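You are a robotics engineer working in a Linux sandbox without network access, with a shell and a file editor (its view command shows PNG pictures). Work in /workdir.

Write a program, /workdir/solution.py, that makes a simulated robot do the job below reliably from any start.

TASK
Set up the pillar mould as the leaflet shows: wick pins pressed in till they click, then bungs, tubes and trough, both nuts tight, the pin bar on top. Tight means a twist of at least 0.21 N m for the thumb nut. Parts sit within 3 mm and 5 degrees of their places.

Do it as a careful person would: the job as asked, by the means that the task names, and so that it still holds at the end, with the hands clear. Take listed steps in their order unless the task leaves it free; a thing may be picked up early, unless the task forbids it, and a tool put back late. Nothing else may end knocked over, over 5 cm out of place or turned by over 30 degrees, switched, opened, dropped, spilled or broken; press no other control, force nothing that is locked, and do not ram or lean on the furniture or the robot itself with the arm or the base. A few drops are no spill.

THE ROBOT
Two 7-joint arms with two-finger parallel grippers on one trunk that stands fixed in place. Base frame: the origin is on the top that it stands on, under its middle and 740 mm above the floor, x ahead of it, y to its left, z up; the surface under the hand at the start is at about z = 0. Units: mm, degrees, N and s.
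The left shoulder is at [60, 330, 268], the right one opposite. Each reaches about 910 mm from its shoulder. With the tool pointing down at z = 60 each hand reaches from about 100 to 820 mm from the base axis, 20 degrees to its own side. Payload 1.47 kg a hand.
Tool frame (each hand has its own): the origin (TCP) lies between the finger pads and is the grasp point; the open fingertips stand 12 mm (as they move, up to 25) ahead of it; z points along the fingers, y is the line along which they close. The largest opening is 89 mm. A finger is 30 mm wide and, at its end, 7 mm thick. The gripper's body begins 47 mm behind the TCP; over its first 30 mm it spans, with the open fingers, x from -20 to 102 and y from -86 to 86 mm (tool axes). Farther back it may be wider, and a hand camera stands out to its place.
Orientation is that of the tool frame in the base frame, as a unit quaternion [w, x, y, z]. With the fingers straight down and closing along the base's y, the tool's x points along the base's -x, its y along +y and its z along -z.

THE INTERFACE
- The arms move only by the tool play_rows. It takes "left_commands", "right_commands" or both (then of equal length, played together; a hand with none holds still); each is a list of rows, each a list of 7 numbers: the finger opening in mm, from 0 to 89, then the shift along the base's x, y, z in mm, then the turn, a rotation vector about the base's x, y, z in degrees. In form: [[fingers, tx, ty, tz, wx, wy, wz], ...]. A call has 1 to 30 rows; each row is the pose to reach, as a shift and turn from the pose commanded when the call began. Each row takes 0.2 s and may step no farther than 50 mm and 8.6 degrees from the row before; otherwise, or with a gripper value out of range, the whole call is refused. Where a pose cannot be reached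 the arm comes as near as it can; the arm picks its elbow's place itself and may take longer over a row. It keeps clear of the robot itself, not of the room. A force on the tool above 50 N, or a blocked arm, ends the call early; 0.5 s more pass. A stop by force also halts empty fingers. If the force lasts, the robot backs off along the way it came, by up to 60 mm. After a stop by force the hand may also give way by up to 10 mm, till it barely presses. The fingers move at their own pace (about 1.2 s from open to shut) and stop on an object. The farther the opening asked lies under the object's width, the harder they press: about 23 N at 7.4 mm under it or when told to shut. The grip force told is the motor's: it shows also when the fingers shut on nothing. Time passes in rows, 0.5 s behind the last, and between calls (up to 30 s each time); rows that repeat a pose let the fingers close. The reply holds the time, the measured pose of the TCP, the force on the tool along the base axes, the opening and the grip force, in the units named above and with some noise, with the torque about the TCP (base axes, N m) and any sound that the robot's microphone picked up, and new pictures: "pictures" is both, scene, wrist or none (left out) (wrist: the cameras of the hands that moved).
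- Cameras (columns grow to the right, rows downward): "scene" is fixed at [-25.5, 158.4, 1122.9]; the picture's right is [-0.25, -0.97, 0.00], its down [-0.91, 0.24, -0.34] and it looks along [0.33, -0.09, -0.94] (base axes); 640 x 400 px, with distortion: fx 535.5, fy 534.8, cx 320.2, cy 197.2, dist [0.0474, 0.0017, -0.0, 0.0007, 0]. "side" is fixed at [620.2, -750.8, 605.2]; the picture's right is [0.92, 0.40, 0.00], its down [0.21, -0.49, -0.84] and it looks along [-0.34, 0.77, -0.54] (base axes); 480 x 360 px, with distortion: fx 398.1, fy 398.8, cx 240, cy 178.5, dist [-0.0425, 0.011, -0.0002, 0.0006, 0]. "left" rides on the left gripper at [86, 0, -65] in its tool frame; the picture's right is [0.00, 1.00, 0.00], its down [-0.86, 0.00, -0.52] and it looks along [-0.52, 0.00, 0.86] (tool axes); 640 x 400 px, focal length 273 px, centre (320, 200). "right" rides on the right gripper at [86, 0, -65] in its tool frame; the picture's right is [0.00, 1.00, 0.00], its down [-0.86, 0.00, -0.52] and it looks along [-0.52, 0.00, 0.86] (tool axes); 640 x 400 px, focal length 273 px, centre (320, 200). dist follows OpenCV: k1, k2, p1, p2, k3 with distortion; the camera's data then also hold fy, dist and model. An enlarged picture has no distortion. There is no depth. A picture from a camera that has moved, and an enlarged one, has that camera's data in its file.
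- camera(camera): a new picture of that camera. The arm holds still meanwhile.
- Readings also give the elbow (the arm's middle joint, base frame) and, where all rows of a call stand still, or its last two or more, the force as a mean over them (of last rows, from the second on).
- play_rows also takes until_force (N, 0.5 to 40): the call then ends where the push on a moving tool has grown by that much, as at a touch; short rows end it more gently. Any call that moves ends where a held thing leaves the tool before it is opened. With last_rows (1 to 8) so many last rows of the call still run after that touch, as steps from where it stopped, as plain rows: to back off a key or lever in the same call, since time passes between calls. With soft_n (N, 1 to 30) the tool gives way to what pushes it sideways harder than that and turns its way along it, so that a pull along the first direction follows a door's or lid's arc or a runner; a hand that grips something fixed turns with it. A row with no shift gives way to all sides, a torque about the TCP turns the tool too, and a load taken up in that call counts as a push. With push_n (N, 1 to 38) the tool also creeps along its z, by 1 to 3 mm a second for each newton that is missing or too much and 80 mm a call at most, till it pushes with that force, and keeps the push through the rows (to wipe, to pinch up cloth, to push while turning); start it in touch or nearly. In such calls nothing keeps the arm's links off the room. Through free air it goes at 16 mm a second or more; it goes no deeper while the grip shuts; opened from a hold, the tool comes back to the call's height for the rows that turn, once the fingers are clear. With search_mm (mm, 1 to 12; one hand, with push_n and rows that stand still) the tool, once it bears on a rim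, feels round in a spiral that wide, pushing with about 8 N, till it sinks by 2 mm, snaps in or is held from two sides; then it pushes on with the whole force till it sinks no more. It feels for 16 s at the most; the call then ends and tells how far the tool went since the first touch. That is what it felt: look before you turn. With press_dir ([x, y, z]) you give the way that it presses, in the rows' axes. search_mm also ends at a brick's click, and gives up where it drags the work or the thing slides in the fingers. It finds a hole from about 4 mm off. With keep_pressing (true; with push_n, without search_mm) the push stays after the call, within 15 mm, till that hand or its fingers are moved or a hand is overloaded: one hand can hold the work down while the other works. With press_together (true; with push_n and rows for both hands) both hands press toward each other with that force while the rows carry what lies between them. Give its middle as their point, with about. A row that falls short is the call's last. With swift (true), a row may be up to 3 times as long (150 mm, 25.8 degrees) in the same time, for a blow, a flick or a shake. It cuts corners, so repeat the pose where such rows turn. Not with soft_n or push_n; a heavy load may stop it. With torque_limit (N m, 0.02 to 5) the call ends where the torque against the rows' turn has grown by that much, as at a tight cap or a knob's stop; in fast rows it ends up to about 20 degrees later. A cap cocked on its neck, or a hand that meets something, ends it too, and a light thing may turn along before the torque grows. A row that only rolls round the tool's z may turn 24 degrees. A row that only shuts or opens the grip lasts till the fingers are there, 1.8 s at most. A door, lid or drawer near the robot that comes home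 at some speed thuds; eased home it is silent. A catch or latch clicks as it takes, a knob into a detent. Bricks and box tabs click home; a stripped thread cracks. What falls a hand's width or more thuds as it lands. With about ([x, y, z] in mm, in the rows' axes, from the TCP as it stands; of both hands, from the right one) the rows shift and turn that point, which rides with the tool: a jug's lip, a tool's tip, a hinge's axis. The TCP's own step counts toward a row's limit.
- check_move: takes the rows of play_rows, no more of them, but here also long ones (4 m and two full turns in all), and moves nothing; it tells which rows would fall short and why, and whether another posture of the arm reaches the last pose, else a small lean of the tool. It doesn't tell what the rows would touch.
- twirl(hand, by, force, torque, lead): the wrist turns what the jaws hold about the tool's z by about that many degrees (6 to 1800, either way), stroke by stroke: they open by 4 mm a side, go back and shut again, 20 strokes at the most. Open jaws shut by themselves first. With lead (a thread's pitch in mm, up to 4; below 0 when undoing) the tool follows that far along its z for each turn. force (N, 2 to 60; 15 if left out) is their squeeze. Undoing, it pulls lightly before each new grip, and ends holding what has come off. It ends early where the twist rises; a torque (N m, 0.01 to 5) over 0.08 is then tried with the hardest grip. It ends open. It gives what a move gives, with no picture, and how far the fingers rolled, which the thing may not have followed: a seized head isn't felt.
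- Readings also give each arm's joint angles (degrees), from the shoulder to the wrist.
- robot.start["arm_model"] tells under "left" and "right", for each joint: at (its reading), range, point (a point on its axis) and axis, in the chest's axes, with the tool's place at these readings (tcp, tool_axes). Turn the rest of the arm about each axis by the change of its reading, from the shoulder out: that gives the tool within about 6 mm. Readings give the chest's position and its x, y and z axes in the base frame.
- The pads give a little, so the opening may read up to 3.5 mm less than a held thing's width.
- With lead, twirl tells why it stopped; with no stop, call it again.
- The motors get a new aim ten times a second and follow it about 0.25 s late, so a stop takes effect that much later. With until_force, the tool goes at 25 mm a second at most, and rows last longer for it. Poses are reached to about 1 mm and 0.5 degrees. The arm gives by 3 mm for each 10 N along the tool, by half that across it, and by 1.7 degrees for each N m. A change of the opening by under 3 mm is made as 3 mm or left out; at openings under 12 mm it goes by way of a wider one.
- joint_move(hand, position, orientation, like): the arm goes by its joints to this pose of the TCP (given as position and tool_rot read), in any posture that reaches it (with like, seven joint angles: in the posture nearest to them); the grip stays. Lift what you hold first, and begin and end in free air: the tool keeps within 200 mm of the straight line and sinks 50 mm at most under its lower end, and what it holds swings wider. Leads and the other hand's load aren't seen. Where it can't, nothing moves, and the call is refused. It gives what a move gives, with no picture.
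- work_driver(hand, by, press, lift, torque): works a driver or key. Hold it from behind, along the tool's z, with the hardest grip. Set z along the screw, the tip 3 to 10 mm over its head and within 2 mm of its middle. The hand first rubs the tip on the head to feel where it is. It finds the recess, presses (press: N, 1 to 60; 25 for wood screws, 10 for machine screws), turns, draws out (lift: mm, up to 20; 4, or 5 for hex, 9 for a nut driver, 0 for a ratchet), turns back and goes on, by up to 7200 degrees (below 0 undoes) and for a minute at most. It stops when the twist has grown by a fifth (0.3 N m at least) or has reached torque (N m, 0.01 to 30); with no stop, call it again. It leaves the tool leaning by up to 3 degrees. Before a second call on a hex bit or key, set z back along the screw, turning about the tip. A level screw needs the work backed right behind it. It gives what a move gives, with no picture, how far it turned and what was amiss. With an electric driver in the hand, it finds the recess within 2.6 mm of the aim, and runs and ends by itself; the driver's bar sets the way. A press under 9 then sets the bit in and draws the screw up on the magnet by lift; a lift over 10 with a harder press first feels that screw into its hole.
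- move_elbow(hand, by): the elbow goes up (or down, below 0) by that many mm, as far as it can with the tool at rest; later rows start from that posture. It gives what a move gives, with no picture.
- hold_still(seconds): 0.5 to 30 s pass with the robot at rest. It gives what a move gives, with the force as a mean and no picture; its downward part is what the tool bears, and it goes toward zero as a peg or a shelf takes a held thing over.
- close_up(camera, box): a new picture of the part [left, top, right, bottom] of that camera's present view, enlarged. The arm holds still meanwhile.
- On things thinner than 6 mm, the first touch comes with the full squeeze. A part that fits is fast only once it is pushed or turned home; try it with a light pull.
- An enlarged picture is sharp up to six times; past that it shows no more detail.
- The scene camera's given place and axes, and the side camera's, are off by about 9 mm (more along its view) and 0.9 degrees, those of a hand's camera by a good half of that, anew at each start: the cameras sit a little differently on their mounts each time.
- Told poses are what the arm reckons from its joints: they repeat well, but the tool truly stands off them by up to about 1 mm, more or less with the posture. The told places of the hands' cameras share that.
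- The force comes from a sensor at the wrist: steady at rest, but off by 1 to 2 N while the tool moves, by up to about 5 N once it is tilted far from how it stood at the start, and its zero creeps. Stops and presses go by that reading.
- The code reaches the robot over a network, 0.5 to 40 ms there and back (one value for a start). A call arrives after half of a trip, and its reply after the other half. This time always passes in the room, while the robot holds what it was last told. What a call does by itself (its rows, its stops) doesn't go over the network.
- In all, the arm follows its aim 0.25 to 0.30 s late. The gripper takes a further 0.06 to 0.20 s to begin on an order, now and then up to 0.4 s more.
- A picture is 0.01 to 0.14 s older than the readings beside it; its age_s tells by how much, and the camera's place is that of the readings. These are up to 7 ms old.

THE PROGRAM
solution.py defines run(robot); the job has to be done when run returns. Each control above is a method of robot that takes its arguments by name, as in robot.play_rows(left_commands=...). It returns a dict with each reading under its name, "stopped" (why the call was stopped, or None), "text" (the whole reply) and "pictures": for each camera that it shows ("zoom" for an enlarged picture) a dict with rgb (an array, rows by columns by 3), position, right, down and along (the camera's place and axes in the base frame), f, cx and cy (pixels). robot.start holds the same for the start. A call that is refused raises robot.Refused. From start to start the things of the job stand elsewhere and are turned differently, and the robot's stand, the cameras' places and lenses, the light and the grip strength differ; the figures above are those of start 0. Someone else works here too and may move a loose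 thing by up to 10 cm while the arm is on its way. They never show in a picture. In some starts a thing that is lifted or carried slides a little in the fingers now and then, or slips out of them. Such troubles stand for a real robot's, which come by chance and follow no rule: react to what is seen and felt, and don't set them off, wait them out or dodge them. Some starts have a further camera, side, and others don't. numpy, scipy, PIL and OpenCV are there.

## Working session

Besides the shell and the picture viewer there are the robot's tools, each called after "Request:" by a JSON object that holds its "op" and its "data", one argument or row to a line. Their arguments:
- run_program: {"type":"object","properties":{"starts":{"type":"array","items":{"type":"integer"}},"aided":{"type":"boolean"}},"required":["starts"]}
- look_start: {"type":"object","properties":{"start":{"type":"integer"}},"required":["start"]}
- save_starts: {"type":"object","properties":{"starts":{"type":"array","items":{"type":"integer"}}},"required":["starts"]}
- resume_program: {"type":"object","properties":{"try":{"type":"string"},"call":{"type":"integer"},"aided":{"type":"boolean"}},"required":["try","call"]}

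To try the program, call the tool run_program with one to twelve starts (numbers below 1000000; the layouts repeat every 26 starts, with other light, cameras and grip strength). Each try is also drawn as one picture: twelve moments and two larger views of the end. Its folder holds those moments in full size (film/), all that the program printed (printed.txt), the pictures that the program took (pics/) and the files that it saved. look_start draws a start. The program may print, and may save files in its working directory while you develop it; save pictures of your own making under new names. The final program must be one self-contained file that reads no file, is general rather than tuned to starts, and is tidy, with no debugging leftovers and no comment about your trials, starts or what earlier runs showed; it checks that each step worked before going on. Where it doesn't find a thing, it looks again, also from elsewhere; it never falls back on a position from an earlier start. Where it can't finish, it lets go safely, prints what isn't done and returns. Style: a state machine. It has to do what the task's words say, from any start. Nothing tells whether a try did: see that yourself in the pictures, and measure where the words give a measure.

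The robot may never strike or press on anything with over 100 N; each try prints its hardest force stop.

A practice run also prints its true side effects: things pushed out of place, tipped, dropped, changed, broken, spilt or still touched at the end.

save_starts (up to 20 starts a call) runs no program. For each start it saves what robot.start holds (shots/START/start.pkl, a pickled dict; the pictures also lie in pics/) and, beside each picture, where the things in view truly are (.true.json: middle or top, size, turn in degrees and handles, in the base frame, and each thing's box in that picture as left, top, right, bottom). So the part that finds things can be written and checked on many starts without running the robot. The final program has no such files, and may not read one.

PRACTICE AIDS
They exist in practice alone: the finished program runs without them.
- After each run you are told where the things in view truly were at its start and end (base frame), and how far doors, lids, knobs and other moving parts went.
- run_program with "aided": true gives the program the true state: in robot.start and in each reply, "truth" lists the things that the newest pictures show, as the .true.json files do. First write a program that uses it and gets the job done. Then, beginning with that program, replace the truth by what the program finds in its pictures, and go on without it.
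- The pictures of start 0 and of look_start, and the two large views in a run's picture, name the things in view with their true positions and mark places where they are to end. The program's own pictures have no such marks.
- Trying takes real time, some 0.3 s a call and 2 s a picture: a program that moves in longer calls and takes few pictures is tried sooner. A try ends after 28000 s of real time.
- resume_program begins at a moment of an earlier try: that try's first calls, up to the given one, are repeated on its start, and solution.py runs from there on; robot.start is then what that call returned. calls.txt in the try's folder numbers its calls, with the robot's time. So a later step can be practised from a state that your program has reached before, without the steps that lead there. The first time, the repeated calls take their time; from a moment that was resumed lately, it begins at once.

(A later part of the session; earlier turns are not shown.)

```bash
cd /workdir; ls; wc -l src/*.py; cat build.sh; cat ed.py
```

```text
__pycache__
b.sh
base.py
brief.sh
build.sh
dbg.py
dbg2.py
dev.py
dv.py
e1.py
e2.py
ed.py
exp.py
fallen.pkl
inject.txt
kin.py
last_exp.txt
lib.py
m.png
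messy.pkl
messy_by_clock.pkl
mkexp.sh
mkfull.sh
mkmulti.sh
mont.py
mounts.pkl
o1.txt
o2.txt
p1.py
p1.txt
p2.py
p2.txt
p3.py
p4.py
pics
pincases.pkl
pinposes.pkl
pt.pkl
q1.png
q13.png
runs
shots
show.sh
snap.py
solution.py
src
src_v1
src_v2
src_v3
src_v4
src_v5
src_v5b
src_v6
start0
t1.py
t10.py
t11.py
t12.py
t13.py
t14.py
t15.py
t16.py
t17.py
t18.py
t19.py
t2.py
t20.py
t21.py
t22.py
t23.py
t24.py
t25.py
t26.py
t27.py
t28.py
t29.py
t3.py
t30.py
t31.py
t32.py
t33.py
t34.py
t35.py
t36.py
t37.py
t38.py
t39.py
t4.py
t40.py
t41.py
t42.py
t43.py
t44.py
t45.py
t46.py
t47.py
t48.py
t49.py
t5.py
t50.py
t51.py
t52.py
t53.py
t54.py
t55.py
t56.py
t57.py
t58.py
t59.py
t6.py
t60.py
t61.py
t7.py
t8.py
t9.py
truth.py
until.txt
vis0.py
vv.py
x1.txt
   224 src/a_geometry.py
   152 src/b_view.py
   111 src/c_find.py
   190 src/c_pose.py
   194 src/d_arm.py
   394 src/e_room.py
   216 src/e_upright.py
   714 src/f_job.py
  2195 total
#!/bin/bash
# build.sh [snapshot.pkl]  -> solution.py with the debugging harness;  build.sh final -> clean
cd /workdir; cat src/[a-z]_*.py > solution.py
[ "$1" = final ] && exit
cat dbg2.py >> solution.py
python3 -c "import sys; print('RESUME =', repr(open(sys.argv[1],'rb').read()) if len(sys.argv)>1 else None)" $1 >> solution.py
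def sub(f,a,b,n=1):
    s=open(f).read(); assert a in s,(f,a); open(f,'w').write(s.replace(a,b) if n==0 else s.replace(a,b,n))
def cut(f,a,b,new):
    s=open(f).read(); i=s.index(a); j=s.index(b,i) if b else len(s); open(f,'w').write(s[:i]+new+s[j:])
A,B,C,D,E,J=['/workdir/src/'+x for x in ('a_geometry.py','b_view.py','c_find.py','d_arm.py','e_room.py','f_job.py')]
```

```bash
cd /workdir; cat src/f_job.py
```

```text
# ---------------------------------------------------------------- the job

def nudges(alongs, acrosses, yaws=(0.0,), weights=(1, 1.3, 2.4)):
    """Small shifts and turns with which a part feels for its place, the smallest first."""
    return sorted(product(alongs, acrosses, yaws), key=lambda nudge: np.linalg.norm(np.multiply(nudge, weights)))


NUDGES = {PIN: nudges(np.arange(-8, 8.1, 2), (-1.7, 0, 1.7), weights=(1, 2.2, 0)),
          TUBE: nudges(np.arange(-5, 5.1, 2.5), (-2.5, 0, 2.5)),
          **dict.fromkeys((BUNG, NUT), nudges(np.arange(-4.5, 4.6, 1.5), (-1.5, 0, 1.5))),
          **dict.fromkeys((TROUGH, BAR), nudges((0, -1.5, 1.5), (0, -1.5, 1.5), (0, -0.6, 0.6), (1, 1, 2.4)))}
PRESSES = ((7, 0, 0), (12, 0, 0), (15, 0, 0), (16, 0, -2), (16, 0, 2), (18, 0, 4), (18, 0, -4), (20, 0, -6), (20, 0, 0), (20, 0, 6),
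           (22, 2, 0), (22, -2, 0))
TURNS = {PIN: lambda slot: -abs(slot), TUBE: lambda slot: -slot}    # the order in which the places are filled
FEEDS = {PIN: (10, 3), BUNG: (132, 2), TUBE: (12, 6), TROUGH: (101, 4), NUT: (112, 3), BAR: (118, 2.5)}    # lowest foot, and force
THROUGH = {BUNG: 135.5, TUBE: 19, TROUGH: 109, NUT: 122, BAR: 125}    # with its foot under this height a part is on


class Job:
    """The state machine: each state is a method that returns the next one."""

    def __init__(self, robot):
        self.robot, self.ear = robot, Ear()
        self.left, self.right = self.hands = Hand(robot, "left", self.ear), Hand(robot, "right", self.ear)
        self.room = Room(self.hands)
        self.planner = Rescuer(self.room, [])
        self.hand = self.kind = self.slot = self.plan = self.hold = self.target = self.lost = self.found = None
        self.parked, self.doubted, self.tries, self.pressed = set(), [], Counter(), Counter()
        self.nudges = {(kind, slot): cycle(NUDGES[kind]) for kind in (TUBE, TROUGH, BAR) for slot in kind.slots}

    def run(self):
        state = self.survey
        while state:
            try:
                state = state()
            except Slipped:
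                state = self.recover
            except (Stuck, self.robot.Refused) as reason:
                print("Stopped:", reason)
                state = None
        self.withdraw()

    def count(self, step, most):
        """Counts the tries at a step, and gives up after too many."""
        self.tries[step] += 1
        if self.tries[step] > most:
            raise Stuck(f"{step} did not work")

    def doubtful_pins(self):
        """The places of the pins on the mould, as long as not all of them have been heard to be home."""
        slots = [slot for kind, slot in self.room.fitted if kind is PIN]
        if self.ear.home >= len(slots):
            self.pressed.clear()
            return []
        return sorted(slots, key=lambda slot: (self.pressed[slot], abs(slot - self.slot)))

    # ------------------------------------------------------------ getting about

    def travel(self, hand, place, tool):
        """Takes the hand to a pose at carrying height or over it, with the other arm out of the way."""
        other = self.right if hand is self.left else self.left
        if other not in self.parked:
            self.park(other)
        self.parked.discard(hand)
        return self.go(hand, place, tool)

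    def go(self, hand, place, tool):
        """Rises, draws out to where the arm can swing, swings, and goes in to the pose; False where it falls short."""
        self.leg(hand, hand.move, at(hand.aim, max(hand.aim[2], CARRY_HEIGHT)), hand.aim_tool)
        if apart(hand.aim, place) > 60 or np.linalg.norm(turn_of(tool @ hand.aim_tool.T)) > 20:
            here, there = self.room.staging(hand, hand.aim, hand.aim_tool), self.room.staging(hand, place, tool)
            if there is None:
                return False
            if here is not None:
                self.leg(hand, hand.move, here, hand.aim_tool)
            if not (self.room.admits_swing(hand, there, tool) and self.leg(hand, hand.swing, there, tool)
                    or self.room.admits_way(hand, poses_between(hand.aim, hand.aim_tool, there, tool))
                    and hand.reaches([there], tool) and self.leg(hand, hand.move, there, tool)):
                angle = -20 * hand.side
                self.leg(hand, hand.swing, at(hand.shoulder + 330 * heading(angle), CARRY_HEIGHT + 20), attitude(angle + 180))
                if not self.leg(hand, hand.swing, there, tool):
                    return False
        return self.leg(hand, hand.move, place, tool)

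    def leg(self, hand, move, place, tool):
        arrived = hand.is_at(place, tool) or move(place, tool)
        if not arrived and hand.stopped:
            self.count("keeping the arms clear", 2)
        return arrived

    def park(self, hand):
        self.go(hand, *self.room.outlook(hand, 70, lean=0))
        self.parked.add(hand)

    def withdraw(self):
        for hand in self.hands:
            try:
                if hand.loaded:
                    hand.loaded = False
                    hand.feel(at(hand.aim, 25), force=3)
                    hand.grip(self.kind.opening)
                if hand not in self.parked:
                    self.park(hand)
            except (Stuck, self.robot.Refused) as reason:
                print("Stopped:", reason)
        missing = [f"{kind.name} at {slot:+.0f}" for kind in ORDER for slot in kind.slots if (kind, slot) not in self.room.fitted]
        missing += ["a pin is not clicked in"] * bool(self.doubtful_pins())
        print("Not done: " + ", ".join(missing) if missing else "The mould is set up.")

    # ------------------------------------------------------------ looking

    def look_round(self, hand, angles):
        views = []
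        for outward in angles:
            self.go(hand, *self.room.outlook(hand, outward, 330 if outward < -60 else 380))
            views.append(hand.look())
            if hand is self.left and not self.room.base:
                self.room.edge = max(self.room.edge, table_edge(views) - 12)
        hand.wood = np.median([view.wood[:2] for view in views], axis=0)
        for view in views:
            view.wood[:2] = hand.wood
        return views

    def overview(self):
        """Pictures of the whole table."""
        views = []
        for hand in self.hands:
            self.travel(hand, *self.room.outlook(hand, 70))
            views += self.look_round(hand, (70, 28, -15, -42, -75))
        return views

    def go_round(self, place):
        """Takes an open hand to three poses that look at this place, and yields it at each."""
        hand, poses = self.planner.vantages(place)
        for pose in poses:
            if self.travel(hand, *pose):
                if hand.opening < 70:
                    hand.grip(70)
                yield hand

    def view_round(self, place, span):
        """Enlarged pictures of a place from three sides."""
        return [hand.look(place, span) for hand in self.go_round(place)]

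    def calibrate(self, hand, earlier):
        """Fits the camera's mount and the base's pose to the sockets, seen from five sides."""
        base, views = self.room.base, []
        middle = base.point(min(SOCKETS[1:-1], key=lambda along: apart(base.point(along), hand.shoulder)))
        for way, z, lean in ((180, 280, 0), (80, 175, 0), (180, 175, -25), (280, 175, 0), (240, 132, 0)):
            tool = attitude(hand.azimuth(middle) + way, lean)
            if not views:
                self.travel(hand, at(middle, z), tool)
            hand.move(at(middle, max(z, 175)), tool)
            if z >= 175 or hand.feel(at(middle, z)):
                views.append(hand.look(at(middle, BASE.marks.z), 0.46 * (z + 70)))
        hand.move(at(middle, CARRY_HEIGHT))
        for slack in (22, 3):
            sightings = [(view, [(along, view.project(centre)) for along, centre in find_marks(view, base, BASE.marks, slack)])
                         for view in views]
            if sum(bool(pixels) for _, pixels in sightings) < 3:
                raise Stuck("the base's sockets cannot be made out")
            hand.mount, base, misfit = adjust(sightings, base, hand.mount)
        if misfit > 1.0:
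            raise Stuck("the views of the base's sockets disagree")
        self.room.base = Thing(base.centre, base.yaw, BASE)
        for view in earlier:
            view.set_mount(hand.mount)

    def take_stock(self, views):
        """Notes where the loose things are that these views show."""
        room = self.room
        centre, half = np.array([300.0, room.edge - 625, 0.0]), (380, 640)
        if not room.leaflet:
            behind = Pose(room.base.centre + [170, 0, 0], 90.0)
            room.leaflet = next((pose for pose in search(LEAFLET, views, behind.centre, (65, 110)) if abs(pose.yaw - 90) < 15), behind)
        room.loose = [thing for thing in room.loose if thing.kind is PIN or isinstance(thing, Fallen) or thing.centre[2]]
        for kind in (TROUGH, BAR, BLOCK, TUBE, BUNG, NUT):
            wanted = 1 if kind is BLOCK else room.missing(kind)
            for pose in self.unclaimed(search(kind, views, centre, half), kind)[:wanted]:
                if kind is BLOCK and room.block:
                    self.shift(room.block, pose)
                elif kind is BLOCK:
                    room.block = Thing(pose.centre, pose.yaw, BLOCK)
                    room.loose += [Thing(pose.point(along, PIN_FOOT), pose.yaw, PIN) for along in BLOCK.marks.places]
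                else:
                    room.loose.append(Thing(pose.centre, pose.yaw, kind))

    def unclaimed(self, poses, kind, known_as=None):
        """Those of the poses that no other known thing accounts for."""
        others = [other for other in self.room.standing() if other is not known_as and (kind is not BLOCK or other.kind not in (PIN, BLOCK))]
        return [pose for pose in poses
                if all(other.outline_distance(pose.centre) > 6 or other.point(z=other.kind.height)[2] < pose.centre[2] + 6 for other in others)]

    def shift(self, thing, pose):
        """Takes a new pose for a thing; the block's pins go with it."""
        yaw = thing.yaw + wrap(pose.yaw - thing.yaw, 180)
        if thing is self.room.block:
            for pin in (other for other in self.room.loose if other.kind is PIN and not isinstance(other, Fallen)):
                along = (pin.centre - thing.centre) @ heading(thing.yaw)
                pin.centre, pin.yaw = Pose(pose.centre, yaw).point(along, PIN_FOOT), yaw
        thing.centre, thing.yaw = pose.centre, yaw

    def sight(self, thing):
        """Looks for the thing round its known place, and notes where it is; False where it doesn't show."""
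        view = self.hand.look(thing.point(z=thing.kind.height), 125 + thing.kind.length / 3)
        poses = self.unclaimed(search(thing.kind, [view], thing.centre, 115, 0.4), thing.kind, thing)
        for pose in poses:
            if apart(pose.centre, thing.centre) < 9 and abs(wrap(pose.yaw - thing.yaw, 180)) < 6:
                return True
        if poses:
            self.shift(thing, poses[0])
        return bool(poses)

    def gauge(self, pose, marks, near, slack):
        """The pose as its marks round the place near give it, or None."""
        span = 1.6 * marks.radius + slack + (8 if len(marks.places) == 1 else 50)
        return measure(self.hand.look(at(near, pose.centre[2] + marks.z), span), pose, marks, slack)

    def mould_marks(self):
        """The marks that show on the mould before the present part is on."""
        free = tuple(slot for slot in SOCKETS if (self.kind, slot) not in self.room.fitted or self.kind is PIN)
        if self.kind in (PIN, BUNG, TUBE):
            return replace(FLANGES if self.kind is TUBE else BASE.marks, places=free)
        if self.kind is TROUGH:
            return Marks(SOCKETS, TUBE.seat + TUBE.height, TUBE.marks.radius, dark)
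        return replace(TROUGH.marks, z=TROUGH.seat + TROUGH.marks.z, shade=dark)

    def check_base(self):
        """Measures where the base stands now; where its marks don't show, it is taken to be where it was."""
        hand, base, marks = self.hand, self.room.base, self.mould_marks()
        pose = self.gauge(base, marks, base.point(np.clip(self.slot, -100, 100)), 6)
        if not pose:
            if self.kind is NUT:    # from over a stud the fingers may hide the trough
                hand.move(at(hand.aim, 240))
                hand.move(at(base.point(self.slot / 5), 240))
            view = hand.look()
            moved = [Pose(pose.centre, base.yaw + wrap(pose.yaw - base.yaw, 180)) for pose in search(BASE, [view], base.centre, 115, 0.3)[:1]]
            pose = next(filter(None, (measure(view, guess, marks, slack) for guess, slack in zip([base] + moved, (6, 16)))), base)
        base.centre, base.yaw = pose.centre, pose.yaw

    def leads(self, kind, place):
        """Places to look for a lost thing: where it was, where the whole table shows its like, and ever farther round."""
        yield place
        centre, half = np.array([300.0, self.room.edge - 615, 0.0]), (380, 640)
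        poses = []
        if kind is not PIN:
            views = self.overview()
            for like in (kind, LYING_TUBE) if kind is TUBE else (kind,):
                poses += search(like, views, centre, half, 0.25)[:len(kind.slots) + 3]
        yield from sorted((pose.centre for pose in poses if not self.room.accounts_for(Thing(pose.centre, pose.yaw, kind))), key=lambda lead: apart(lead, place))
        for radius, count in ((190, 6), (380, 10)):
            for lead in place + radius * heading(np.arange(count) * 360 / count):
                if (np.abs(lead - centre)[:2] < half).all():
                    yield lead

    def examine(self, kind, place):
        """The thing of this kind round the place that is not yet accounted for, as two rounds of pictures show it, or None."""
        def found(centre, half, strictness):
            views = self.view_round(centre, 0.6 * half + 0.4 * max(kind.length, kind.height) + 20)
            things = [thing for thing in locate(kind, views, centre, half, strictness) if not self.room.accounts_for(thing)]
            return sorted(things, key=lambda thing: sum(np.linalg.norm(thing.middle() - other) < 10 for other in self.doubted) // 2)

        likely = found(at(place, 12), 130, 0.85 if kind in FLANKS else 0.55)
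        return next((thing for lead in likely[:2] for thing in found(lead.middle(), 45, 1.0)), None)

    def pointing(self, pin):
        """The way that a lying pin points, from close pictures of both its ends: the longer, the surer."""
        ends = [(pin.middle() + way * PIN.height / 2 * pin.axis, way * pin.axis) for way in (1, -1)]
        return sum((outward * pointedness(hand.look(end, 20), end, outward) / 2
                    for hand in self.go_round(pin.middle()) for end, outward in ends), np.zeros(3))

    def lose(self, kind, place, pointing=np.zeros(3)):
        self.lost = kind, at(place, 0), pointing
        return self.hunt
< truncated lines 275-427 >
...lan.end_yaw):
            return self.set_down
        column = min(COLUMNS, key=thing.outline_distance)
        if self.kind.long and thing.outline_distance(column) < 115:    # a shoulder bulges over its column's foot
            hand.move(over + 0.6 * (high - over))
            aside = (115 - thing.outline_distance(column)) * unit(thing.centre - column)
            hand.move(hand.aim + aside)
            high += aside
        hand.move(high)
        return self.set_down if self.plan.spot else self.carry

    def take_up(self):
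        """Grips a fallen thing where it lies, and lifts it."""
        plan, hand, thing = self.plan, self.hand, self.plan.thing
        tool, high = attitude(plan.yaw, plan.lean), at(plan.grip, CARRY_HEIGHT)
        self.refuse()
        hand.grip(plan.opening)
        if not (self.travel(hand, high, tool) and hand.reaches([plan.grip], tool)):
            return self.choose
        known = min((other for other in self.room.loose if other.kind is thing.kind), key=lambda other: apart(other.middle(), thing.middle()))
        if hand.feel(plan.grip + 25 * UP, tool):
            hand.feel(plan.grip - 1.5 * UP, tool, 3, 2)
        if hand.place[2] < plan.grip[2] + 4:
            if hand.touched and thing.kind is PIN:
                hand.move(hand.aim - 2 * UP)    # else the fingertips ride up over the pin
            hand.grip(max(thing.kind.gap - 14, 0))
            if hand.opening + 2.5 < hand.gap < thing.kind.width + 3:
                self.hold = Pose(hand.tool.T @ (thing.centre - hand.place) * [1, 0, 1])
                self.room.loose.remove(known)
                hand.loaded = True
                hand.move(hand.aim + 30 * UP, step=10)
                hand.move(at(high, plan.height or CARRY_HEIGHT))
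                self.slot = self.slot if plan.spot else plan.slot
                return self.stand if plan.spot else self.carry
            hand.grip(plan.opening)
        hand.move(at(hand.aim, CARRY_HEIGHT))
        return self.doubt(known)

    def stand(self):
        """Lowers the thing that was taken up till it meets its rest, lets it settle, and goes to see how it stands."""
        plan, hand = self.plan, self.hand
        tool = attitude(plan.end_yaw, plan.end_lean)
        if not (plan.height and hand.reaches([at(plan.drop, plan.height)], tool) and hand.move(at(plan.drop, plan.height), tool, 20)):
            self.travel(hand, at(plan.drop, CARRY_HEIGHT), tool)
        if hand.feel(at(hand.aim, plan.drop[2] + 25)):
            hand.feel(at(hand.aim, plan.drop[2] + (0.5 if self.kind is PIN else -8)), force=2.5, step=2)
        place = hand.place + plan.spot.middle() - plan.drop
        hand.grip(plan.opening + 6)
        hand.move(hand.aim + 40 * UP, step=10)
        hand.move(at(hand.aim, CARRY_HEIGHT))
        return self.lose(self.kind, place, plan.thing.sure * plan.spot.axis if self.kind is PIN else np.zeros(3))

    def shove(self):
        """Moves a thing toward the open with the shut fingers, and goes to see where it is then."""
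        plan, hand = self.plan, self.hand
        tool = attitude(plan.yaw, plan.lean)
        self.refuse()
        hand.grip(0)
        if not (self.travel(hand, at(plan.start, CARRY_HEIGHT), tool) and hand.reaches([plan.start, plan.start + plan.stroke], tool)):
            return self.choose
        if hand.feel(plan.start + 25 * UP, tool):
            hand.feel(plan.start - (8 if plan.on_top else 1) * UP, tool, 3, 2)
        if hand.place[2] < plan.start[2] + 12:
            if hand.touched and plan.on_top:
                hand.wipe(plan.stroke, 5)
            else:
                hand.feel(hand.aim + plan.stroke, force=6, step=4)
        hand.move(at(hand.aim, CARRY_HEIGHT))
        return self.doubt(plan.thing)

    def held(self):
        """Where the thing in the hand is."""
        return Pose(self.hand.place + self.hand.tool @ self.hold.centre, yaw_of(self.hand.tool) + self.hold.yaw)

    def has_slid(self):
        """Whether the held thing's marks show that it has moved in the fingers."""
        pose = self.held()
        seen = self.gauge(pose, self.kind.marks, pose.centre, 6)
        return not seen or apart(seen.centre, pose.centre) > 1.3 or abs(wrap(seen.yaw - pose.yaw)) > 0.6

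    def is_over(self, spot, yaw):
        """Whether the held thing hangs so close over this spot that it can go there without being lifted high."""
        over = grasp_path(spot, attitude(yaw, self.plan.end_lean))[1]
        return np.linalg.norm(over - self.hand.aim) < 32 and abs(wrap(yaw - yaw_of(self.hand.aim_tool))) < 10

    def set_down(self):
        """Stands the held thing on the table: on the spot that was planned, where it came from, or on another free one."""
        plan, hand = self.plan, self.hand
        known = [(spot, yaw) for spot, yaw in ((plan.spot, plan.end_yaw), (plan.thing, plan.yaw)) if spot and not spot.centre[2]]
        for spot, yaw in chain(known, islice(self.planner.landings(hand, plan.thing, plan.end_lean), 0, 40, 8)):
            tool = attitude(yaw, plan.end_lean)
            high, over, grip = grasp_path(spot, tool)
            low = self.is_over(spot, yaw)
            if (low or self.travel(hand, high, tool)) and hand.reaches([over, grip], tool):
                if hand.feel(over + (0 if low else 20) * UP, tool):
                    hand.feel(at(over, (spot.centre - tool @ self.hold.centre)[2] - 4), force=3, step=2)
                if hand.touched and self.held().centre[2] < 26:
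                    thing = Thing(at(self.held().centre, 0), self.held().yaw, self.kind)
                    self.room.loose.append(thing)
                    hand.grip(self.kind.opening)
                    hand.move(at(hand.aim, hand.aim[2] + over[2] - grip[2]))
                    hand.move(high)
                    return self.doubt(thing) if self.kind is PIN else self.choose
                hand.move(high)
            self.planner.refused.append((hand, plan.lean, spot.centre, yaw))
        raise Stuck(f"the {self.kind.name} cannot be set down")

    def over_slot(self, foot):
        """The pose of the tool that holds the part over its place with its foot at this height."""
        yaw = self.plan.end_yaw
        if self.kind.long:
            yaw += wrap(self.target.yaw - self.hold.yaw - yaw, 180)
        tool = attitude(yaw, self.plan.end_lean)
        return at(self.target.centre, foot) - tool @ self.hold.centre, tool

    def carry(self):
        """Takes the part over its place, and measures that place afresh."""
        hand, kind, base = self.hand, self.kind, self.room.base
        self.target = self.room.seated(kind, self.slot, 0.0)
        place, tool = self.over_slot(kind.above)
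        asides = [way * (100 + kind.width / 2) * heading(base.yaw + 90) * kind.long for way in (1, -1)]
        asides.sort(key=lambda aside: apart(base.centre + aside, self.plan.thing.centre))
        if not any(self.travel(hand, at(place + aside, CARRY_HEIGHT), tool) for aside in asides):
            raise Stuck("the mould is out of reach")
        if not kind.long:
            hand.feel(at(place, max(place[2], 190)), tool)
        if kind is not PIN and self.has_slid():
            return self.set_down
        self.check_base()
        self.target = self.room.seated(kind, self.slot, 0.0)
        return self.insert if kind is PIN else self.feed

    def lower(self, nudge):
        """Lowers the part over its place, shifted and turned by this nudge, till it touches; gives the height of its foot."""
        hand, kind, (along, across, yaw) = self.hand, self.kind, nudge
        place, level = self.over_slot(kind.above)
        top, tool = Pose(place, yaw_of(level)).point(along, 0, across), turn([0, 0, yaw]) @ level
        bottom, force = FEEDS[kind]
        hand.move(at(top, hand.aim[2]), tool)
        if hand.feel(top, tool):
            hand.move(top, tool)
            if kind is not TUBE or hand.feel(top - (kind.above - bottom - 26) * UP, tool, force):
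                hand.feel(top - (kind.above - bottom) * UP, tool, force, 2)
        return self.held().centre[2]

    def back_off(self):
        """Raises the part clear of what it has met."""
        foot = self.held().centre[2]
        self.hand.move(self.hand.aim + (14 if foot > self.kind.above - 2 else self.kind.above - foot) * UP, step=15)

    def feed(self):
        """Lowers the part into its place, feeling round for it where it meets an edge."""
        hand, kind = self.hand, self.kind
        if kind.long:
            place, level = self.over_slot(kind.above)
            hand.move(at(place, hand.aim[2]), level)
        for nudge in islice(self.nudges.get((kind, self.slot), NUDGES[kind]), len(NUDGES[kind])):
            if THROUGH[kind] < self.lower(nudge) < kind.above and kind is NUT:
                hand.wipe(np.zeros(3), 9, search_mm=4)
            if self.held().centre[2] < THROUGH[kind]:
                return self.tighten if kind is NUT else self.let_go
            self.back_off()
            if self.has_slid():
                break
        hand.move(at(hand.aim, CARRY_HEIGHT))
        return self.set_down

    def insert(self):
        """Feels for the socket with the pin's foot, and presses the pin home only where it stands in it."""
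        self.ear.last = None
        for sounded, nudge in enumerate([NUDGES[PIN][0], *NUDGES[PIN]]):
            if SOCKET.height - 4 < self.lower(nudge) < SOCKET.height - 0.3:
                self.hand.wipe(np.zeros(3), 8)    # a light push slides it down the socket's funnel
            foot = self.held().centre[2]
            sunk = BASE.height + 0.6 < foot < SOCKET.height - 4
            if self.ear.last == "snap" or sunk and (self.press() or sounded and self.is_hemmed_in()):
                return self.let_go
            self.back_off()
            self.hand.loaded = True
            if sunk or not sounded or min(abs(foot - BASE.height), abs(foot - SOCKET.height)) > 1.2:
                self.sound_out_pin()
        self.hand.move(at(self.hand.aim, CARRY_HEIGHT))
        return self.set_down

    def is_hemmed_in(self):
        """Whether the held pin's foot meets a wall on both sides, as it does in a socket."""
        hand, start, free = self.hand, self.hand.aim + 2 * UP, False
        for way in (1, -1):
            hand.move(start)
            free = free or hand.feel(start + 8 * way * hand.tool[:, 1], force=2.5, step=1.5)
        hand.move(start)
        return not free

    def sound_out_pin(self):
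        """Finds how far the held pin stands out of the fingers by touching the base with it."""
        hand = self.hand
        start, aside = hand.aim, 20 * heading(self.room.base.yaw + 90)
        for rise in (8, 25, 42):
            hand.move(start + rise * UP)
            if hand.feel(hand.aim + aside, force=2.5, step=4):
                break
        if not hand.feel(hand.aim - (self.held().centre[2] + 4) * UP, force=3, step=2.5):
            self.hold.centre = self.hold.centre + hand.tool.T @ UP * (BASE.height - self.held().centre[2])
        hand.move(at(hand.aim, self.over_slot(PIN.above)[0][2]))

    def press(self):
        """Presses the pin home, rocking it about its foot where it stands askew; True once it has clicked."""
        hand, foot = self.hand, at(self.target.centre, PIN.seat)
        tool = self.over_slot(PIN.seat)[1]
        hand.loaded = False
        for force, *angles in PRESSES:
            if not (any(angles) and (BAR, 0.0) in self.room.fitted):
                rock = turn(np.array(angles) @ heading(yaw_of(tool) + np.array([0, 90])))
                hand.push(foot - rock @ tool @ self.hold.centre, rock @ tool, force)
            if self.ear.last == "snap":
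                return True
        return False

    def tighten(self):
        hand = self.hand
        hand.grip(NUT.opening - 4)
        hand.move(at(hand.aim, 159))
        for _ in range(12):
            hand.twirl(by=720, force=15, torque=0.3, lead=1.5)
            if "rose to the torque" in hand.text:
                return self.let_go
            if hand.gap < NUT.gap / 2:
                return self.lose(NUT, hand.place)
            hand.move(at(hand.aim, max(hand.aim[2], 153.5)))
        raise Stuck("the nut does not tighten")

    def let_go(self):
        hand, kind = self.hand, self.kind
        if hand.opening < kind.gap + 8:
            hand.grip(kind.opening)
        self.room.fitted.add((kind, self.slot))
        hand.move(at(hand.aim, max(hand.aim[2] + 20, 190)), step=20)
        seat = self.room.seated(kind, self.slot)
        marks = replace(FLANGES, places=MIDDLE, z=FLANGES.z - BUNG.seat, play=0.05) if kind is BUNG else kind.marks
        marks = replace(marks, shade=dark) if kind is TROUGH else marks
        seen = seat if kind is PIN else self.gauge(seat, marks, seat.centre, 8)
        hand.move(at(hand.aim, CARRY_HEIGHT))
        if seen and apart(seen.centre, seat.centre) < 4 or kind is NUT:
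            return self.choose
        self.room.fitted.remove((kind, self.slot))
        return self.lose(kind, seat.centre)

    def reseat(self):
        """Takes hold of the pin that is likeliest to have sprung out, to press it home again."""
        self.kind, self.slot = PIN, self.doubtful_pins()[0]
        self.pressed[self.slot] += 1
        self.count(f"pressing the pin at {self.slot:+.0f} home", 12)
        pin = self.target = self.room.seated(PIN, self.slot)
        plan = self.plan = self.planner.on_mould(pin)
        hand, tool = plan.hand, attitude(plan.yaw)
        self.hand = hand
        tops = [kind.seat + kind.height + 4 for kind, slot in self.room.fitted if kind.long or kind is TUBE]
        grip = at(pin.centre, max(PIN.seat + PIN.tip, *tops, 0) + finger_reach(PIN.gap))
        self.travel(hand, at(grip, CARRY_HEIGHT), tool)
        hand.grip(PIN.opening + 10)
        hand.feel(at(grip, 185))
        hand.feel(grip, force=3, step=3)
        self.ear.last = None
        hand.grip(0)
        self.hold = Pose(hand.tool.T @ (pin.centre - hand.place))
        if hand.gap < PIN.gap / 2:
            self.room.fitted.remove((PIN, self.slot))
            hand.grip(PIN.opening)
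            return self.lose(PIN, pin.centre)
        self.press()
        return self.let_go

    def recover(self):
        """After a slip: checks whether the thing has dropped into its place or back into its hole, or else looks for it."""
        hand, kind, origin, place = self.hand, self.kind, self.plan.thing, self.held().centre
        print(f"The {kind.name} slipped out of the fingers.")
        hand.grip(kind.opening)
        if kind is not NUT and not self.plan.spot and apart(place, self.room.base.point(self.slot)) < 10:
            return self.let_go
        hand.move(at(hand.aim, CARRY_HEIGHT))
        if kind is PIN and not isinstance(origin, Fallen) and apart(place, origin.centre) < 10:
            self.room.loose.append(origin)
            return self.choose
        return self.lose(kind, place)


def run(robot):
    Job(robot).run()
```

```bash
cd /workdir; sed -n 272,430p src/f_job.py
```

```text
    def lose(self, kind, place, pointing=np.zeros(3)):
        self.lost = kind, at(place, 0), pointing
        return self.hunt

    def doubt(self, thing):
        """Forgets a thing that is not as it was taken to be, and sets out to find it again."""
        self.room.loose.remove(thing)
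        self.doubted.append(thing.middle())
        return self.lose(thing.kind, thing.middle(), thing.axis * thing.sure if isinstance(thing, Fallen) else np.zeros(3))

    # ------------------------------------------------------------ states

    def survey(self):
        seen = {self.right: self.look_round(self.right, (-15, 28, 70))}
        self.parked.add(self.right)
        seen[self.left] = self.look_round(self.left, (-15, 28, 70, -42, -75))
        poses = search(BASE, sum(seen.values(), []), np.array([330.0, 0.0, 0.0]), (300, 600))
        if not poses:
            raise Stuck("the mould's base is not to be seen")
        self.room.base = Thing(poses[0].centre, poses[0].yaw, BASE)
        self.calibrate(self.left, seen[self.left])
        self.room.edge = table_edge(seen[self.left])
        self.park(self.left)
        self.parked.discard(self.right)
        seen[self.right] += self.look_round(self.right, (-42, -75))
        self.calibrate(self.right, seen[self.right])
        self.take_stock(sum(seen.values(), []))
        return self.choose

    def look_again(self):
        self.take_stock(self.overview())
        return self.lose(self.kind, self.room.base.centre) if self.room.missing(self.kind) else self.choose

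    def hunt(self):
        """Finds a lost thing, and notes how it lies or that it has dropped into its place."""
        room, (kind, place, pointing) = self.room, self.lost
        thing = self.found = next(filter(None, (self.examine(kind, lead) for lead in self.leads(kind, place))), None)
        if thing:
            thing.centre = thing.centre - [0, max(thing.surface()[:, 1].max() - room.edge - WALL_GAP, 0), 0]
            slot = min(kind.slots, key=lambda slot: apart(thing.middle(), room.base.point(slot)))
            miss = thing.middle() - room.seated(kind, slot).middle()
            if kind not in (PIN, NUT) and not isinstance(thing, Fallen) and np.hypot(*miss[:2]) < 8 and (abs(miss[2]) < 3 or kind is BUNG):
                room.fitted.add((kind, slot))
            elif kind is PIN and isinstance(thing, Fallen):
                room.loose.append(room.settled(thing, pointing + self.pointing(thing)))
            else:
                room.loose.append(thing)
        return self.choose

    def choose(self):
        room, planner = self.room, self.planner
        if any(self.pressed[slot] < 3 for slot in self.doubtful_pins()):
            return self.reseat
        todo = [(kind, slot) for kind in ORDER for slot in sorted(kind.slots, key=TURNS.get(kind)) if (kind, slot) not in room.fitted]
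        if not todo:
            return None
        self.kind, self.slot = todo[0]
        self.count(f"fitting the {self.kind.name} at {self.slot:+.0f}", 24)
        self.plan = next(filter(None, self.plans()), None)
        if not self.plan:
            self.count(f"finding a {self.kind.name} within reach for {self.slot:+.0f}", 2)
            return self.look_again
        self.hand, self.kind = self.plan.hand, self.plan.thing.kind
        return {Rescue: self.take_up, Shove: self.shove}.get(type(self.plan), self.approach)

    def plans(self):
        """What may be done next, the most pressing first."""
        planner = self.planner
        for thing in self.room.loose:
            if isinstance(thing, Fallen):
                yield planner.rescue(thing) or planner.clear_round(thing) or planner.shove(thing)
        yield planner.make_room(self.kind) or planner.plan(self.kind, self.slot)
        yield from (planner.shove(thing) for thing in self.room.loose if thing.kind is self.kind is not PIN and not isinstance(thing, Fallen))

    def approach(self):
        plan, hand = self.plan, self.hand
        tool = attitude(plan.yaw, plan.lean)
        if not self.travel(hand, grasp_path(plan.thing, tool)[0], tool):
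            return self.refuse()
        hand.grip(plan.thing.kind.opening)
        shown = self.room.block if self.kind is PIN else plan.thing
        before = shown.centre
        if not self.sight(shown) and shown is not self.found:
            return self.look_again if self.kind is PIN else self.doubt(shown)
        if shown.centre is not before:
            return self.choose
        return self.grasp

    def refuse(self):
        """Rules out the present plan for the future: the arm cannot follow it, or it is to be tried only once."""
        self.planner.refused.append((self.hand, self.plan.lean, self.plan.thing.middle(), self.plan.yaw))
        return self.choose

    def grasp(self):
        plan, hand, kind, thing = self.plan, self.hand, self.kind, self.plan.thing
        tool = attitude(plan.yaw, plan.lean)
        backs = -np.sign(plan.lean) * np.outer((0, 5, 10), heading(plan.yaw))    # the arm keeps its distance from its own column
        back = next((back for back in backs if hand.reaches(grasp_path(thing, tool) + back, tool)), None)
        if back is None:
            return self.refuse()
        high, over, grip = grasp_path(thing, tool) + back
        shown, empty = self.room.block if kind is PIN else thing, False
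        if hand.feel(over, tool):
            pose = self.gauge(shown, shown.kind.marks, thing.centre, 11 if shown.kind.long else 8)
            if pose or kind is BAR and thing is self.found:
                self.shift(shown, pose or thing)
                if kind.long:
                    tool = attitude(plan.yaw + wrap(thing.yaw - plan.yaw, 180), plan.lean)
                high, over, grip = grasp_path(thing, tool) + back
                if hand.feel(over, tool) and hand.feel(grip, tool, 3, 3):
                    hand.grip(max(kind.gap - 14, 0))
                    if abs(hand.gap - kind.gap) < 2.8:
                        return self.lift if pose or hand.gap > BAR.height + 1 else self.roll_over
                    empty = True
                    hand.grip(kind.opening)
        hindered = "out of reach" in hand.text or "was blocked" in hand.text
        hand.move(at(hand.aim, max(hand.aim[2], over[2])))
        hand.move(high)
        self.refuse()
        return self.doubt(thing) if empty or kind is not PIN and not hindered else self.choose

    def roll_over(self):
        """Tips the bar, which lies on its side, over by its top edge; where there is no room for that, first takes it elsewhere."""
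        plan, hand, bar = self.plan, self.hand, self.plan.thing
        bar.centre, bar.yaw = self.between_fingers(bar.centre), yaw_of(hand.tool)
        side = self.planner.rolling_side(bar, hand.aim_tool, bar)
        if side is None:
            for plan.spot, plan.end_yaw in self.planner.landings(hand, bar, plan.lean):
                if self.planner.rolling_side(plan.spot, attitude(plan.end_yaw, plan.lean), bar) is not None:
                    return self.lift
        edge = hand.aim + 25 * UP
        hand.grip(BAR.opening)
        hand.move(edge)
        if side is not None:
            hand.grip(0)
            hand.move(edge + 11 * side)
            hand.feel(hand.aim - 20 * UP, force=3, step=2)
            hand.wipe(25 * side, 6)
        hand.move(at(hand.aim, CARRY_HEIGHT))
        return self.doubt(bar)

    def between_fingers(self, place):
        """Where the fingers have pushed this place as they closed."""
        closing = self.hand.tool[:, 1]
        return place - closing * ((place - self.hand.place) @ closing)

    def lift(self):
        hand, thing = self.hand, self.plan.thing
        pose = Pose(self.between_fingers(thing.centre), thing.yaw)
        pose = self.kind.marks and self.gauge(pose, self.kind.marks, pose.centre, 3) or pose
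        self.hold = Pose(hand.tool.T @ (pose.centre - hand.place), pose.yaw - yaw_of(hand.tool))
        self.room.loose.remove(thing)
        hand.loaded = True
        high, over, grip = grasp_path(thing, hand.aim_tool)
        hand.move(hand.aim + over - grip, step=10)
        if self.plan.spot and self.is_over(self.plan.spot, self.plan.end_yaw):
            return self.set_down
        column = min(COLUMNS, key=thing.outline_distance)
        if self.kind.long and thing.outline_distance(column) < 115:    # a shoulder bulges over its column's foot
```

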